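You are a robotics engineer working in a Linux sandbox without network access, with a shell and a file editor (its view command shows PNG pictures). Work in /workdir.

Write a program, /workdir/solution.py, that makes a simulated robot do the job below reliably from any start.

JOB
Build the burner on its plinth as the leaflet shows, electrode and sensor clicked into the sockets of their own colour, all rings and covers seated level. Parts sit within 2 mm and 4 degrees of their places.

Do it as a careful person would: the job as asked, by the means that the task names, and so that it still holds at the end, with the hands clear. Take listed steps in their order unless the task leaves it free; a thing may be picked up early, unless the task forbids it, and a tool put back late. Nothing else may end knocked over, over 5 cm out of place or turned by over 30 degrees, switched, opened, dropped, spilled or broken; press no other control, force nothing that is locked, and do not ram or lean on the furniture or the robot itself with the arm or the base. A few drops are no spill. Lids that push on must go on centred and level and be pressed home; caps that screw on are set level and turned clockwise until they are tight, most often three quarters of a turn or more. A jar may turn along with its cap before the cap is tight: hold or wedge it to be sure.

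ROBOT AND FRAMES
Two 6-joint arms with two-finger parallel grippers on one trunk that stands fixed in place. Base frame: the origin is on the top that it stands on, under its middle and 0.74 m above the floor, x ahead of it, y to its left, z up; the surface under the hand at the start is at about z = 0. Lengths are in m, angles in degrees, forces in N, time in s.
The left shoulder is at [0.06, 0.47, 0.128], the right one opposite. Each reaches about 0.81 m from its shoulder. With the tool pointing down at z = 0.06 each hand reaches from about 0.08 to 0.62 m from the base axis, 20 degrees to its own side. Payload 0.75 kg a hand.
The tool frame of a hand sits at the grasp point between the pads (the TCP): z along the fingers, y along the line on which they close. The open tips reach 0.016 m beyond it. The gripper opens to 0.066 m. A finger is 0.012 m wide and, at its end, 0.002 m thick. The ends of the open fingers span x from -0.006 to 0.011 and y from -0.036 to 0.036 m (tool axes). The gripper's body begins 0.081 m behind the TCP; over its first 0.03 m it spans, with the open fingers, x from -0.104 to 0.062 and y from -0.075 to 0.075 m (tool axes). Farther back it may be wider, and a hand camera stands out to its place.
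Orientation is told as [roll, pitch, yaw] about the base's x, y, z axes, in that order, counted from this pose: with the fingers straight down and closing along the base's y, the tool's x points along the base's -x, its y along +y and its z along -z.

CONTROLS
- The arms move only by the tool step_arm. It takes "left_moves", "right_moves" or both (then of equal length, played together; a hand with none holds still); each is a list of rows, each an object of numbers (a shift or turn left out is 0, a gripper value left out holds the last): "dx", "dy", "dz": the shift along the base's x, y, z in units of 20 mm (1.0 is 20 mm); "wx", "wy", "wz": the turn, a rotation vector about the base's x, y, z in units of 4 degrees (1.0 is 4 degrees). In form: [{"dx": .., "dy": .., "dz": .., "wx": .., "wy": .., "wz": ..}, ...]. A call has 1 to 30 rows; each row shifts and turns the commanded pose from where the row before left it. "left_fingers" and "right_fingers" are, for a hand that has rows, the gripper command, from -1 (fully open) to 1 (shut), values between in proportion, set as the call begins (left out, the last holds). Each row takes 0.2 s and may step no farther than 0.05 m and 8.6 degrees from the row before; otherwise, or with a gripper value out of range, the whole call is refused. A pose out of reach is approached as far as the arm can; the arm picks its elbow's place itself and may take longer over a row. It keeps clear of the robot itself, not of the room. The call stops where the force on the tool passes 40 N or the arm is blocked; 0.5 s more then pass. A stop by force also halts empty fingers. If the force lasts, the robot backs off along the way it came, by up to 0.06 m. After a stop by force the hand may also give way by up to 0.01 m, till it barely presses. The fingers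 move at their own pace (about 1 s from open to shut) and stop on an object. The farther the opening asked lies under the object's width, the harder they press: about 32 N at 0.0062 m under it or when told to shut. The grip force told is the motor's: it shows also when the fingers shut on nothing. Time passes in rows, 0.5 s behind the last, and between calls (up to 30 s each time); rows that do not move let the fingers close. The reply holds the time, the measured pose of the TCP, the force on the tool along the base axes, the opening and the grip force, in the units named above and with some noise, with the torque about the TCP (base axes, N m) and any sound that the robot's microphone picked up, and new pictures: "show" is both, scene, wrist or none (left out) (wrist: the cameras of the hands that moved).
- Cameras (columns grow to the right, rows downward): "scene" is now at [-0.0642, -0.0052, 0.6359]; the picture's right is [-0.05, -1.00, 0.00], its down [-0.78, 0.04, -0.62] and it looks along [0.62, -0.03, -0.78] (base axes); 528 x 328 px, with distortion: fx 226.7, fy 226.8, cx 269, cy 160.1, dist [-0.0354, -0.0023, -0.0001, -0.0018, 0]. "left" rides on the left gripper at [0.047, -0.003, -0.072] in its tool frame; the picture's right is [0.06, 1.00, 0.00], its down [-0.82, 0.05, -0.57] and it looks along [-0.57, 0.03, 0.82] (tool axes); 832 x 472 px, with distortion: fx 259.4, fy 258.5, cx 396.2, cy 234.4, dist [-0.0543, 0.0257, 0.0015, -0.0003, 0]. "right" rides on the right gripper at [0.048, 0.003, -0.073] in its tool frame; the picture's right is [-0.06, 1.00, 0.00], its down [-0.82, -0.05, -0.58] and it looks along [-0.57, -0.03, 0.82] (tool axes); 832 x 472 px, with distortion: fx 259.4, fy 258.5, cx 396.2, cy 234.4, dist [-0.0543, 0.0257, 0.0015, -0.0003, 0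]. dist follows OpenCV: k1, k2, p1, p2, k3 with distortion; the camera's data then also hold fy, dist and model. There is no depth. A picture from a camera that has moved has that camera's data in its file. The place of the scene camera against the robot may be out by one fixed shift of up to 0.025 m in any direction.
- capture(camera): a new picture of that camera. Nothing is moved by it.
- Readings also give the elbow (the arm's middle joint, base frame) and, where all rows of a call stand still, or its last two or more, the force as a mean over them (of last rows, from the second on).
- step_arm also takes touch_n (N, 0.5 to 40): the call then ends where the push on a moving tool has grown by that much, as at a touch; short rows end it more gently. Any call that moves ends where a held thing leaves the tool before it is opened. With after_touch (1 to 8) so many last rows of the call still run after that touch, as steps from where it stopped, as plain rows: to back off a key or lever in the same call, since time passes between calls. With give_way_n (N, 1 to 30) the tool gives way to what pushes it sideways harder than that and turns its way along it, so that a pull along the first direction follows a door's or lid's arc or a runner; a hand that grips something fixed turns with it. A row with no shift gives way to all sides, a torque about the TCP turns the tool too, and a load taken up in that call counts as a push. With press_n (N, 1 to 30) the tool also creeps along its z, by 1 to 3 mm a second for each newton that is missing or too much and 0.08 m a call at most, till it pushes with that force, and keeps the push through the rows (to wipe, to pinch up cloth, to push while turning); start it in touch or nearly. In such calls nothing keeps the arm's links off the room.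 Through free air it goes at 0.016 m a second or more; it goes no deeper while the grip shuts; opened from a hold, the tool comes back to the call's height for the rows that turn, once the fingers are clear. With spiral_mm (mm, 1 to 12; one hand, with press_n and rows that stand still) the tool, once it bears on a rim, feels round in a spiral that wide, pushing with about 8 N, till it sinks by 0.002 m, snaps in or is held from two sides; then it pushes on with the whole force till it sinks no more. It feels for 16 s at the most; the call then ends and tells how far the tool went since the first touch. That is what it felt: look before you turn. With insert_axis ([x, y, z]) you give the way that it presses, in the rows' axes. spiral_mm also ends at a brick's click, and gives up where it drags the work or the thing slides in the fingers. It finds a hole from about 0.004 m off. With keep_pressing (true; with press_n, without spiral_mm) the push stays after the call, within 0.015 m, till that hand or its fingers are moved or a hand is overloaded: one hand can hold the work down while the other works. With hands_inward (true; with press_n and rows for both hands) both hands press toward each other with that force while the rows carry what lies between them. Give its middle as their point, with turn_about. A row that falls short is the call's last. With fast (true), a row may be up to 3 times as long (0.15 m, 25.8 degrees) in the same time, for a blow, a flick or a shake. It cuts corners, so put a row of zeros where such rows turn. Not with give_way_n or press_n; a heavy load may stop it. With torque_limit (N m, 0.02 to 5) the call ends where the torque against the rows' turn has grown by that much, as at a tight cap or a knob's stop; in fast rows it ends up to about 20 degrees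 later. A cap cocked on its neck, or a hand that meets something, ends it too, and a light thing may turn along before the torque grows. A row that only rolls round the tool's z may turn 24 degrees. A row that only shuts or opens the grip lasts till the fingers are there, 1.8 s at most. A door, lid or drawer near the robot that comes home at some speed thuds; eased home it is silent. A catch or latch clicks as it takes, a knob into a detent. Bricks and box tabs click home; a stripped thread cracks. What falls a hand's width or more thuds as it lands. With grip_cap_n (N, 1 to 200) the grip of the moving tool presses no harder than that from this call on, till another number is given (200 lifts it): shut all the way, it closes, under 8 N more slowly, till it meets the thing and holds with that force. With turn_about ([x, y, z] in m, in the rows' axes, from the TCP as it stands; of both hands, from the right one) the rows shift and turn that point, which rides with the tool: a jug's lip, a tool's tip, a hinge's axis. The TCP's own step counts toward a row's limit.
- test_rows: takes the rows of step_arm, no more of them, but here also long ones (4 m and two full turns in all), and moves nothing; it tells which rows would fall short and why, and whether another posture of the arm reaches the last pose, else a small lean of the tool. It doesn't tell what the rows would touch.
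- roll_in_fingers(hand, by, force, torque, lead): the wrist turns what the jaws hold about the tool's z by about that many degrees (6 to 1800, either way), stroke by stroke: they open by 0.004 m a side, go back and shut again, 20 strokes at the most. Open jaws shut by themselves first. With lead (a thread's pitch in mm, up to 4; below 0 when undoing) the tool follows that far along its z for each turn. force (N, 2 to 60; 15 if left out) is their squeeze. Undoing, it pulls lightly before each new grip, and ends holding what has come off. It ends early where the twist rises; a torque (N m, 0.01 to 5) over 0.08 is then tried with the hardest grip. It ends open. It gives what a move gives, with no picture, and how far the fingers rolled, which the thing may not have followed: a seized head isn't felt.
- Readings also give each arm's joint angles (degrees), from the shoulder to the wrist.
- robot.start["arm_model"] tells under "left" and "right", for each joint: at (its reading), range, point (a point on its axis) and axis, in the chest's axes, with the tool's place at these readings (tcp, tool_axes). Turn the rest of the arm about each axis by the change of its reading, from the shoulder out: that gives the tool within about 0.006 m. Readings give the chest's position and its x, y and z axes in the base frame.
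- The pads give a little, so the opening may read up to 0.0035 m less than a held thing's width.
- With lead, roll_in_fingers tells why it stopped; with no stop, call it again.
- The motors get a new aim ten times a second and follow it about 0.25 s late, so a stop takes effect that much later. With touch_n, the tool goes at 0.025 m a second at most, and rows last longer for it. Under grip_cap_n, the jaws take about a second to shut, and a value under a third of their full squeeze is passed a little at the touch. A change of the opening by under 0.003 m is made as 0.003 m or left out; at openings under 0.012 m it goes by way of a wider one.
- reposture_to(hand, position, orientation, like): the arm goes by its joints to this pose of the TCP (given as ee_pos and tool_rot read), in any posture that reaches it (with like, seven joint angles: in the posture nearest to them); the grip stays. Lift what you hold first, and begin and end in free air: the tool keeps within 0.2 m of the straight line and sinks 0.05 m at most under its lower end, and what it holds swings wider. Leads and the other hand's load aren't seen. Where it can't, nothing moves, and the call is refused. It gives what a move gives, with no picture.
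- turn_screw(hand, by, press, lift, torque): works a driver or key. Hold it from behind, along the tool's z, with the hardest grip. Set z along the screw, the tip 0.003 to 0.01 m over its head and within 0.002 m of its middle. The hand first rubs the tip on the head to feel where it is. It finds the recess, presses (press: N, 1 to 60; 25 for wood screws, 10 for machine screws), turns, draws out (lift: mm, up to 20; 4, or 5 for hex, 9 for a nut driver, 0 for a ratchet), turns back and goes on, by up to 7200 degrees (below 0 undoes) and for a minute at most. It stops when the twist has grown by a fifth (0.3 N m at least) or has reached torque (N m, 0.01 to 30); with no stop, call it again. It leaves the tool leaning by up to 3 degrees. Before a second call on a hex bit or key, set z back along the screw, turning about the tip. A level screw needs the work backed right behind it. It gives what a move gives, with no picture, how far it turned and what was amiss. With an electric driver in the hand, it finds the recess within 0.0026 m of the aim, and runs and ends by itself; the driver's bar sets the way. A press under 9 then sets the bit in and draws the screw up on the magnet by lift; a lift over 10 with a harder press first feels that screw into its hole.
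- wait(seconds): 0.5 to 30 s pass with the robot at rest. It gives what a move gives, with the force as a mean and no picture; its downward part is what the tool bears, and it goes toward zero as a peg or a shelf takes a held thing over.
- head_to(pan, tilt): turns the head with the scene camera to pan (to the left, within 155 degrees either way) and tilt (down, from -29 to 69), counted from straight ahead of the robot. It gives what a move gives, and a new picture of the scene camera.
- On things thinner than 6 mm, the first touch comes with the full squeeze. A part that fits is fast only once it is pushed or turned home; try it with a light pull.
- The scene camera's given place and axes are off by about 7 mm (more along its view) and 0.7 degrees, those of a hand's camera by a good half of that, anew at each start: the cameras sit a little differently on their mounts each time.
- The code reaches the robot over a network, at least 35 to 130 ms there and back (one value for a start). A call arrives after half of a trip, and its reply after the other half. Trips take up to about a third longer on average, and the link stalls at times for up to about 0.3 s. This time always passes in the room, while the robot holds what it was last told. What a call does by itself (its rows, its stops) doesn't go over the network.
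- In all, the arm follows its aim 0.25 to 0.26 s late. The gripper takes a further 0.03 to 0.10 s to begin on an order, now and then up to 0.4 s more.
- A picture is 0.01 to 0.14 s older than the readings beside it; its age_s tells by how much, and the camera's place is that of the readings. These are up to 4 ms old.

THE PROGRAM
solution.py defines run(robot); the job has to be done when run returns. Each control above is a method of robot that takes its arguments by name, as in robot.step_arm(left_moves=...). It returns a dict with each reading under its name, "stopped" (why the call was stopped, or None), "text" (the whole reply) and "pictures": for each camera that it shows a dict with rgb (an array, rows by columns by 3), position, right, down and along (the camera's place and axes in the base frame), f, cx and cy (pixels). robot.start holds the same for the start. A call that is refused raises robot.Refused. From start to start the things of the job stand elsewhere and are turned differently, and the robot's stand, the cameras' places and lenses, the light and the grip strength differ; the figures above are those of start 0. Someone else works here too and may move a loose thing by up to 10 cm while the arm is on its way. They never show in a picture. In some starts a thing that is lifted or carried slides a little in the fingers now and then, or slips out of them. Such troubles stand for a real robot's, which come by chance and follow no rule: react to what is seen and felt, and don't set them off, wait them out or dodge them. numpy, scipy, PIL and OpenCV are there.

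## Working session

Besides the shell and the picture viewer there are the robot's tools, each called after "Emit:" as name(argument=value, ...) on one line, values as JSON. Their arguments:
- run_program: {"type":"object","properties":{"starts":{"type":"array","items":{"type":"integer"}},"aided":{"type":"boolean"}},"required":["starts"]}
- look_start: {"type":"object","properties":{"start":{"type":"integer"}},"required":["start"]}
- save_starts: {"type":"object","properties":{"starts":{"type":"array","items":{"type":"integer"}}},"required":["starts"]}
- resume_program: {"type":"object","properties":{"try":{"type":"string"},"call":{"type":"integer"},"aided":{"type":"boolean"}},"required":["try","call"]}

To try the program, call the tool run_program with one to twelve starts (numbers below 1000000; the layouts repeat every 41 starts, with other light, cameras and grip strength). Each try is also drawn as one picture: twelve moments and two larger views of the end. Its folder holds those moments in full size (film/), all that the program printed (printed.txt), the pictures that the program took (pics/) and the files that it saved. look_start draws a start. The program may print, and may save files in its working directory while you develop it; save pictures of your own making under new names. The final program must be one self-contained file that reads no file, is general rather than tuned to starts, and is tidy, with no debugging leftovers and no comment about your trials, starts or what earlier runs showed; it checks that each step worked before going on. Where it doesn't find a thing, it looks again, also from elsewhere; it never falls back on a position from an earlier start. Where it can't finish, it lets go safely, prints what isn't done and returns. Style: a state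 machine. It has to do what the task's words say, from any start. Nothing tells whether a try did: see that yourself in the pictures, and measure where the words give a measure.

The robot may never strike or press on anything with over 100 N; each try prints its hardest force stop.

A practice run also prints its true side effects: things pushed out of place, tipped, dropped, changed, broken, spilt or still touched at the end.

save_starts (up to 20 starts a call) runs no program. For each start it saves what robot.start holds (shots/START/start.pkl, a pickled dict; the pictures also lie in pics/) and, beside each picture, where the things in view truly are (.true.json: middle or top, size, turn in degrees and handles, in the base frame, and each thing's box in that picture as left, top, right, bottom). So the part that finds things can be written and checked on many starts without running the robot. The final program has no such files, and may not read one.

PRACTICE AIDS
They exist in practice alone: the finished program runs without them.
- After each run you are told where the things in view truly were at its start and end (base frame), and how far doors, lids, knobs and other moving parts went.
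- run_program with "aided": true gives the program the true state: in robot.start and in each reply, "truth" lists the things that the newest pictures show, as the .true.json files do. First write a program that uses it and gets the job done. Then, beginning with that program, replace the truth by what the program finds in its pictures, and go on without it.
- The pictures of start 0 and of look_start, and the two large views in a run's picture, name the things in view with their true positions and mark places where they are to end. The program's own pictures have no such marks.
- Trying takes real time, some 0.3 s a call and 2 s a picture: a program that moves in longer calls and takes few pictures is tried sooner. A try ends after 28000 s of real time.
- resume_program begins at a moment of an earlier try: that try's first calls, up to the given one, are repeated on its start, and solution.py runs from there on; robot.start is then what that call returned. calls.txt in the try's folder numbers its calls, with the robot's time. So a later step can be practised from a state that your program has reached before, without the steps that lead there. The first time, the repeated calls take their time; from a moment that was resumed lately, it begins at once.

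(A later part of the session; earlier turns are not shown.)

View /workdir/runs/041_start167/film.png

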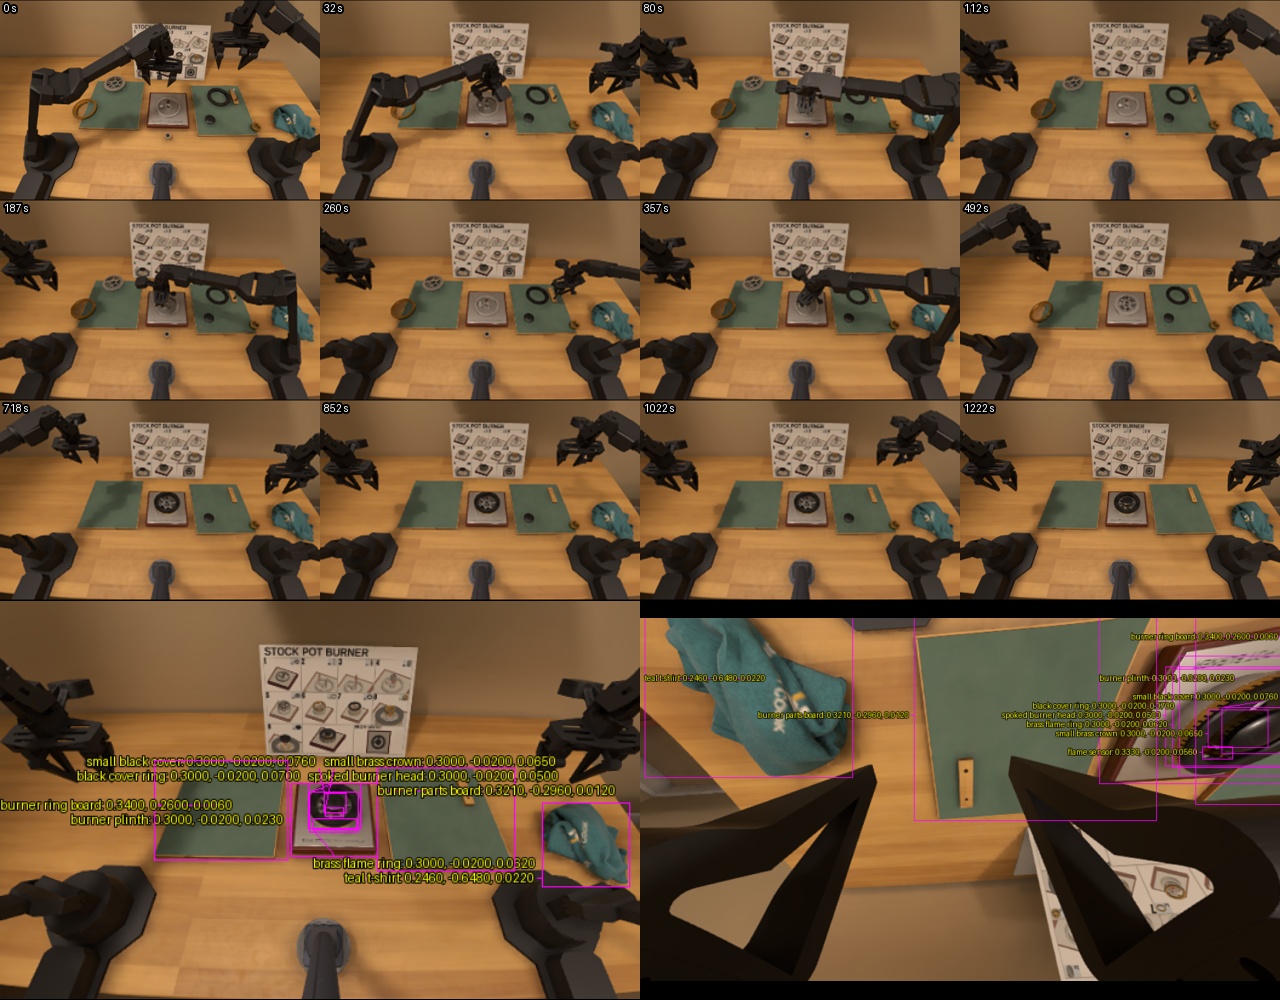

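View /workdir/runs/041_start171/film.png

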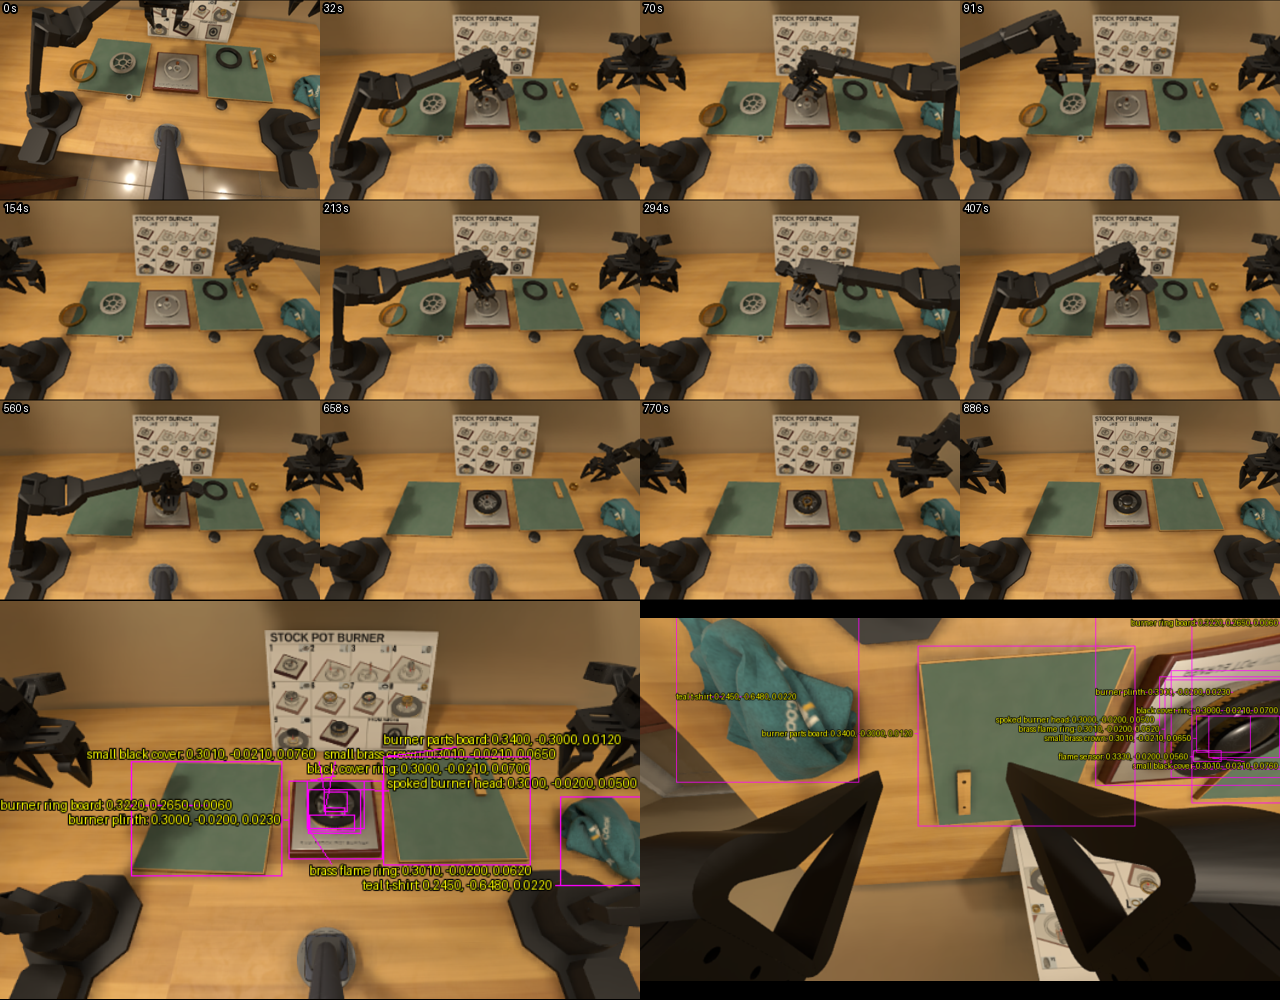

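```bash
cd /workdir && head -5 runs/041_start167/calls.txt && wc -l runs/041_start167/calls.txt runs/041_start171/calls.txt && grep -n -i -E "stop|thud|left the|slip|leave" runs/041_start167/calls.txt | cut -c1-260 | head -20; echo ----; grep -n -i -E "stop|thud|left the|slip|leave" runs/041_start171/calls.txt | cut -c1-260 | head -20; ls runs/041_start167/pics | wc -l; ls runs/041_start167/pics | tr '\n' ' ' | cut -c1-3000; for s in $(seq 167 178); do echo "== $s"; cat runs/041_start$s/printed.txt; done
```

```text
1 0.1 s test_rows
2 3.9 s step_arm
3 4.0 s test_rows
4 6.5 s step_arm
5 7.6 s head_to
  847 runs/041_start167/calls.txt
  629 runs/041_start171/calls.txt
 1476 total
----
418
000_left.json 000_left.png 000_right.json 000_right.png 000_scene.json 000_scene.png 006_scene.json 006_scene.png 010_left.json 010_left.png 013_left.json 013_left.png 017_left.json 017_left.png 021_left.json 021_left.png 025_left.json 025_left.png 028_left.json 028_left.png 036_right.json 036_right.png 039_right.json 039_right.png 043_right.json 043_right.png 047_right.json 047_right.png 051_right.json 051_right.png 054_right.json 054_right.png 059_scene.json 059_scene.png 062_left.json 062_left.png 066_left.json 066_left.png 070_left.json 070_left.png 073_left.json 073_left.png 079_right.json 079_right.png 083_right.json 083_right.png 086_right.json 086_right.png 089_right.json 089_right.png 094_right.json 094_right.png 097_right.json 097_right.png 101_right.json 101_right.png 103_right.json 103_right.png 110_right.json 110_right.png 114_right.json 114_right.png 123_right.json 123_right.png 129_right.json 129_right.png 132_right.json 132_right.png 140_right.json 140_right.png 154_right.json 154_right.png 162_right.json 162_right.png 165_right.json 165_right.png 197_right.json 197_right.png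 200_right.json 200_right.png 203_right.json 203_right.png 205_right.json 205_right.png 212_right.json 212_right.png 215_right.json 215_right.png 221_right.json 221_right.png 228_right.json 228_right.png 229_right.json 229_right.png 232_right.json 232_right.png 236_right.json 236_right.png 243_right.json 243_right.png 246_right.json 246_right.png 268_right.json 268_right.png 272_right.json 272_right.png 275_right.json 275_right.png 277_right.json 277_right.png 284_right.json 284_right.png 287_right.json 287_right.png 293_right.json 293_right.png 297_right.json 297_right.png 301_right.json 301_right.png 308_right.json 308_right.png 311_right.json 311_right.png 317_left.json 317_left.png 320_left.json 320_left.png 323_left.json 323_left.png 325_left.json 325_left.png 332_left.json 332_left.png 335_left.json 335_left.png 342_left.json 342_left.png 354_left.json 354_left.png 358_left.json 358_left.png 369_left.json 369_left.png 377_left.json 377_left.png 380_left.json 380_left.png 383_left.json 383_left.png 386_left.json 386_left.png 390_left.json 390_left.png 392_left.json 392_left.png 398_left.json 398_left.png 403_left.json 403_left.png 406_left.json 406_left.png 410_left.json 410_left.png 413_left.json 413_left.png 418_right.json 418_right.png 421_right.json 421_right.png 424_right.json 424_right.png 427_right.json 427_right.png 433_left.json 433_left.png 436_left.json 436_left.png 439_left.json 439_left.png 442_left.json 442_left.png 445_left.json 445_left.png 449_left.json 449_left.png 451_left.json 451_left.png 458_left.json 458_left.png 461_left.json 461_left.png 469_left.json 469_left.png 479_left.json 479_left.png 482_left.json 482_left.png 489_left.json 489_left.png 492_left.json 492_left.png 497_right.json 497_right.png 501_right.json 501_right.png 504_right.json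 504_right.png 506_right.json 506_right.png 512_right.json 512_right.png 515_right.json 515
== 167
brass ring: it is not between the fingers
brass crown: the arm was stopped on its way
brass crown: it is not where it was seen
brass crown: it was not found
brass crown: the arm was stopped on its way
brass crown: it was not found
The burner is built.
== 168
The burner is built.
== 169
black ring: it is not where it was seen
The burner is built.
== 170
brass ring: it does not go home
black ring: it is not where it was seen
The burner is built.
== 171
mixing tube: it does not go home
black cover: the arm was stopped on its way
The burner is built.
== 172
black cover: it was moved
The burner is built.
== 173
The burner is built.
== 174
The burner is built.
== 175
The burner is built.
== 176
The burner is built.
== 177
brass crown: it does not sit well
brass crown: it does not sit well
The burner is built.
== 178
brass ring: it does not go home
The burner is built.
```

```bash
cd /workdir && grep -n -B12 -A6 "stopped on its way" solution.py | head -80; cat > /tmp/sheet.py <<'E'
import sys,glob,os,cv2,numpy as np
def sheet(folder,lo,hi,out):
    fs=[f for f in sorted(glob.glob(folder+'/pics/*.png')) if lo<=int(os.path.basename(f).split('_')[0])<=hi]
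    ims=[]
    for f in fs:
        im=cv2.resize(cv2.imread(f),(260,148))
        cv2.putText(im,os.path.basename(f)[:-4],(3,14),0,0.5,(0,255,255),1)
        ims.append(im)
    while len(ims)%7: ims.append(np.zeros_like(ims[0]))
    cv2.imwrite(out,np.vstack([np.hstack(ims[i:i+7]) for i in range(0,len(ims),7)]))
    print(out,len(fs))
sheet('runs/041_start167',560,800,'/tmp/s167.png')
sheet('runs/041_start171',545,640,'/tmp/s171.png')
E
python3 /tmp/sheet.py
```

```text
689-
690-    def send(self, aims, in_touch=False, **options):
691-        """Play the aims. In free air, what the joints then lag behind by more than their play is put down to sag."""
692-        rows, command = self.rows_to(aims)
693-        for first in range(0, len(rows), 30):
694-            last = first + 30 >= len(rows)
695-            reply = self.robot.step_arm(**{self.side + '_moves': rows[first:first + 30]}, **(options if last else {}))
696-            self.read(self.ear.listen(reply))
697-            if reply['stopped'] or 'out of reach' in reply['text']:
698-                self.command, self.aim, self.sag = self.reading, self.joints, np.zeros(6)
699-                if in_touch or np.linalg.norm(gap(self.tool(aims[-1]), self.tool())[:3]) < 0.015:
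700-                    return reply
701:                raise Trouble('the arm was stopped on its way')
702-        self.command, self.aim = command, np.array(aims[-1])
703-        if not in_touch:
704-            self.aim = self.joints + np.clip(self.aim - self.joints, -self.PLAY, self.PLAY)
705-            self.sag = gap(self.kinematics(self.aim)[0], self.command)
706-        return reply
707-
/tmp/s167.png 69
/tmp/s171.png 24
```

View /tmp/s167.png

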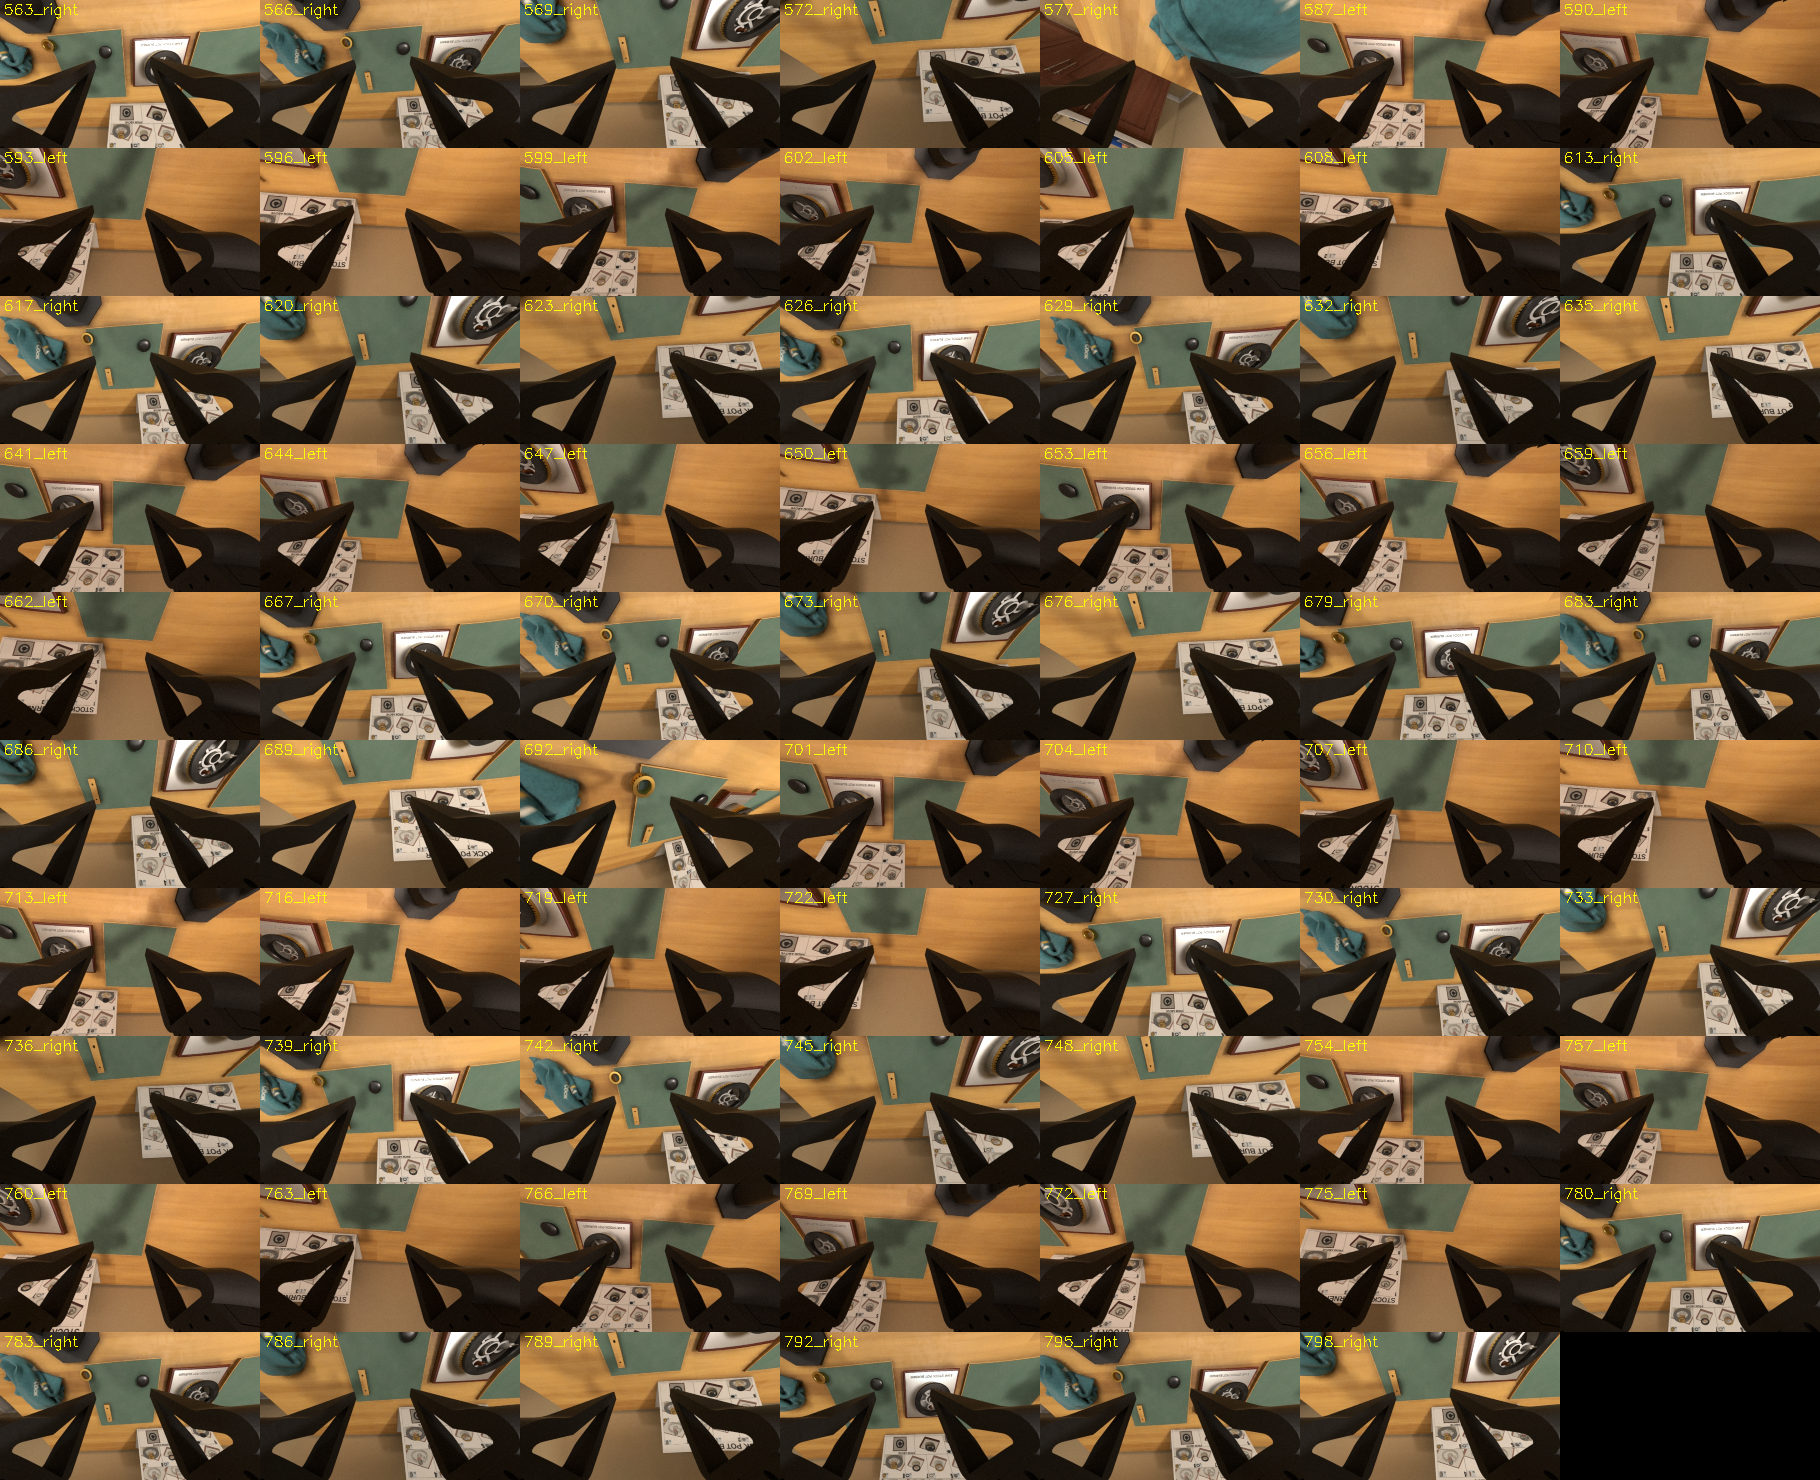

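View /tmp/s171.png

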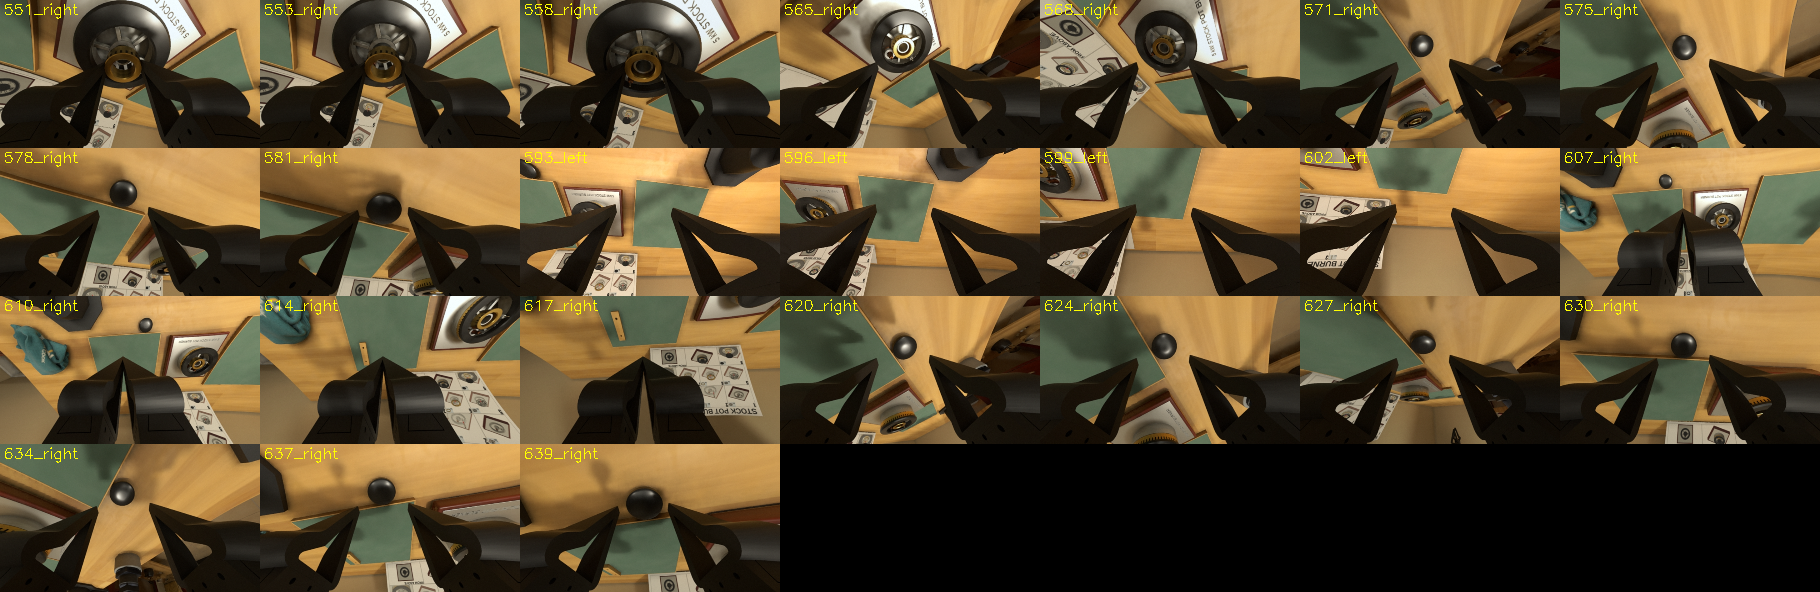

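```bash
cd /workdir && cat >> /tmp/sheet.py <<'E'
sheet('runs/041_start167',380,562,'/tmp/s167a.png')
sheet('runs/041_start167',800,990,'/tmp/s167b.png')
E
python3 /tmp/sheet.py
```

```text
/tmp/s167.png 69
/tmp/s171.png 24
/tmp/s167a.png 44
/tmp/s167b.png 23
```

View /tmp/s167a.png

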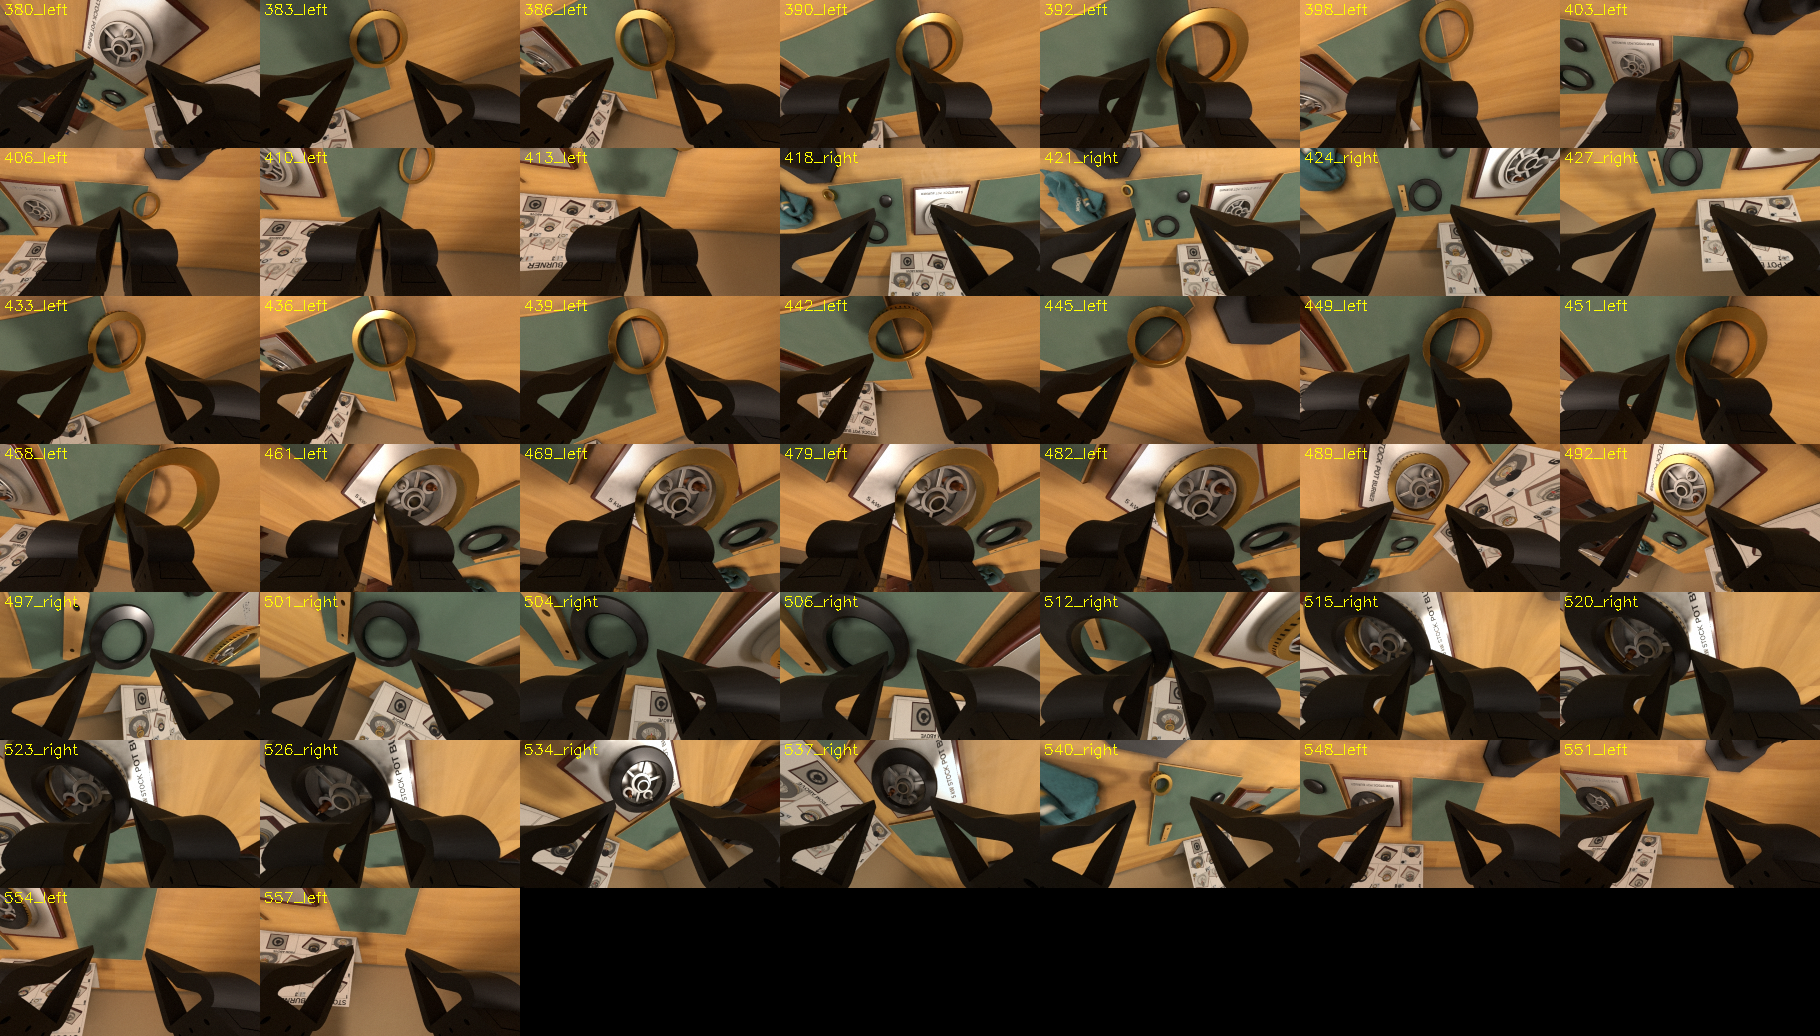

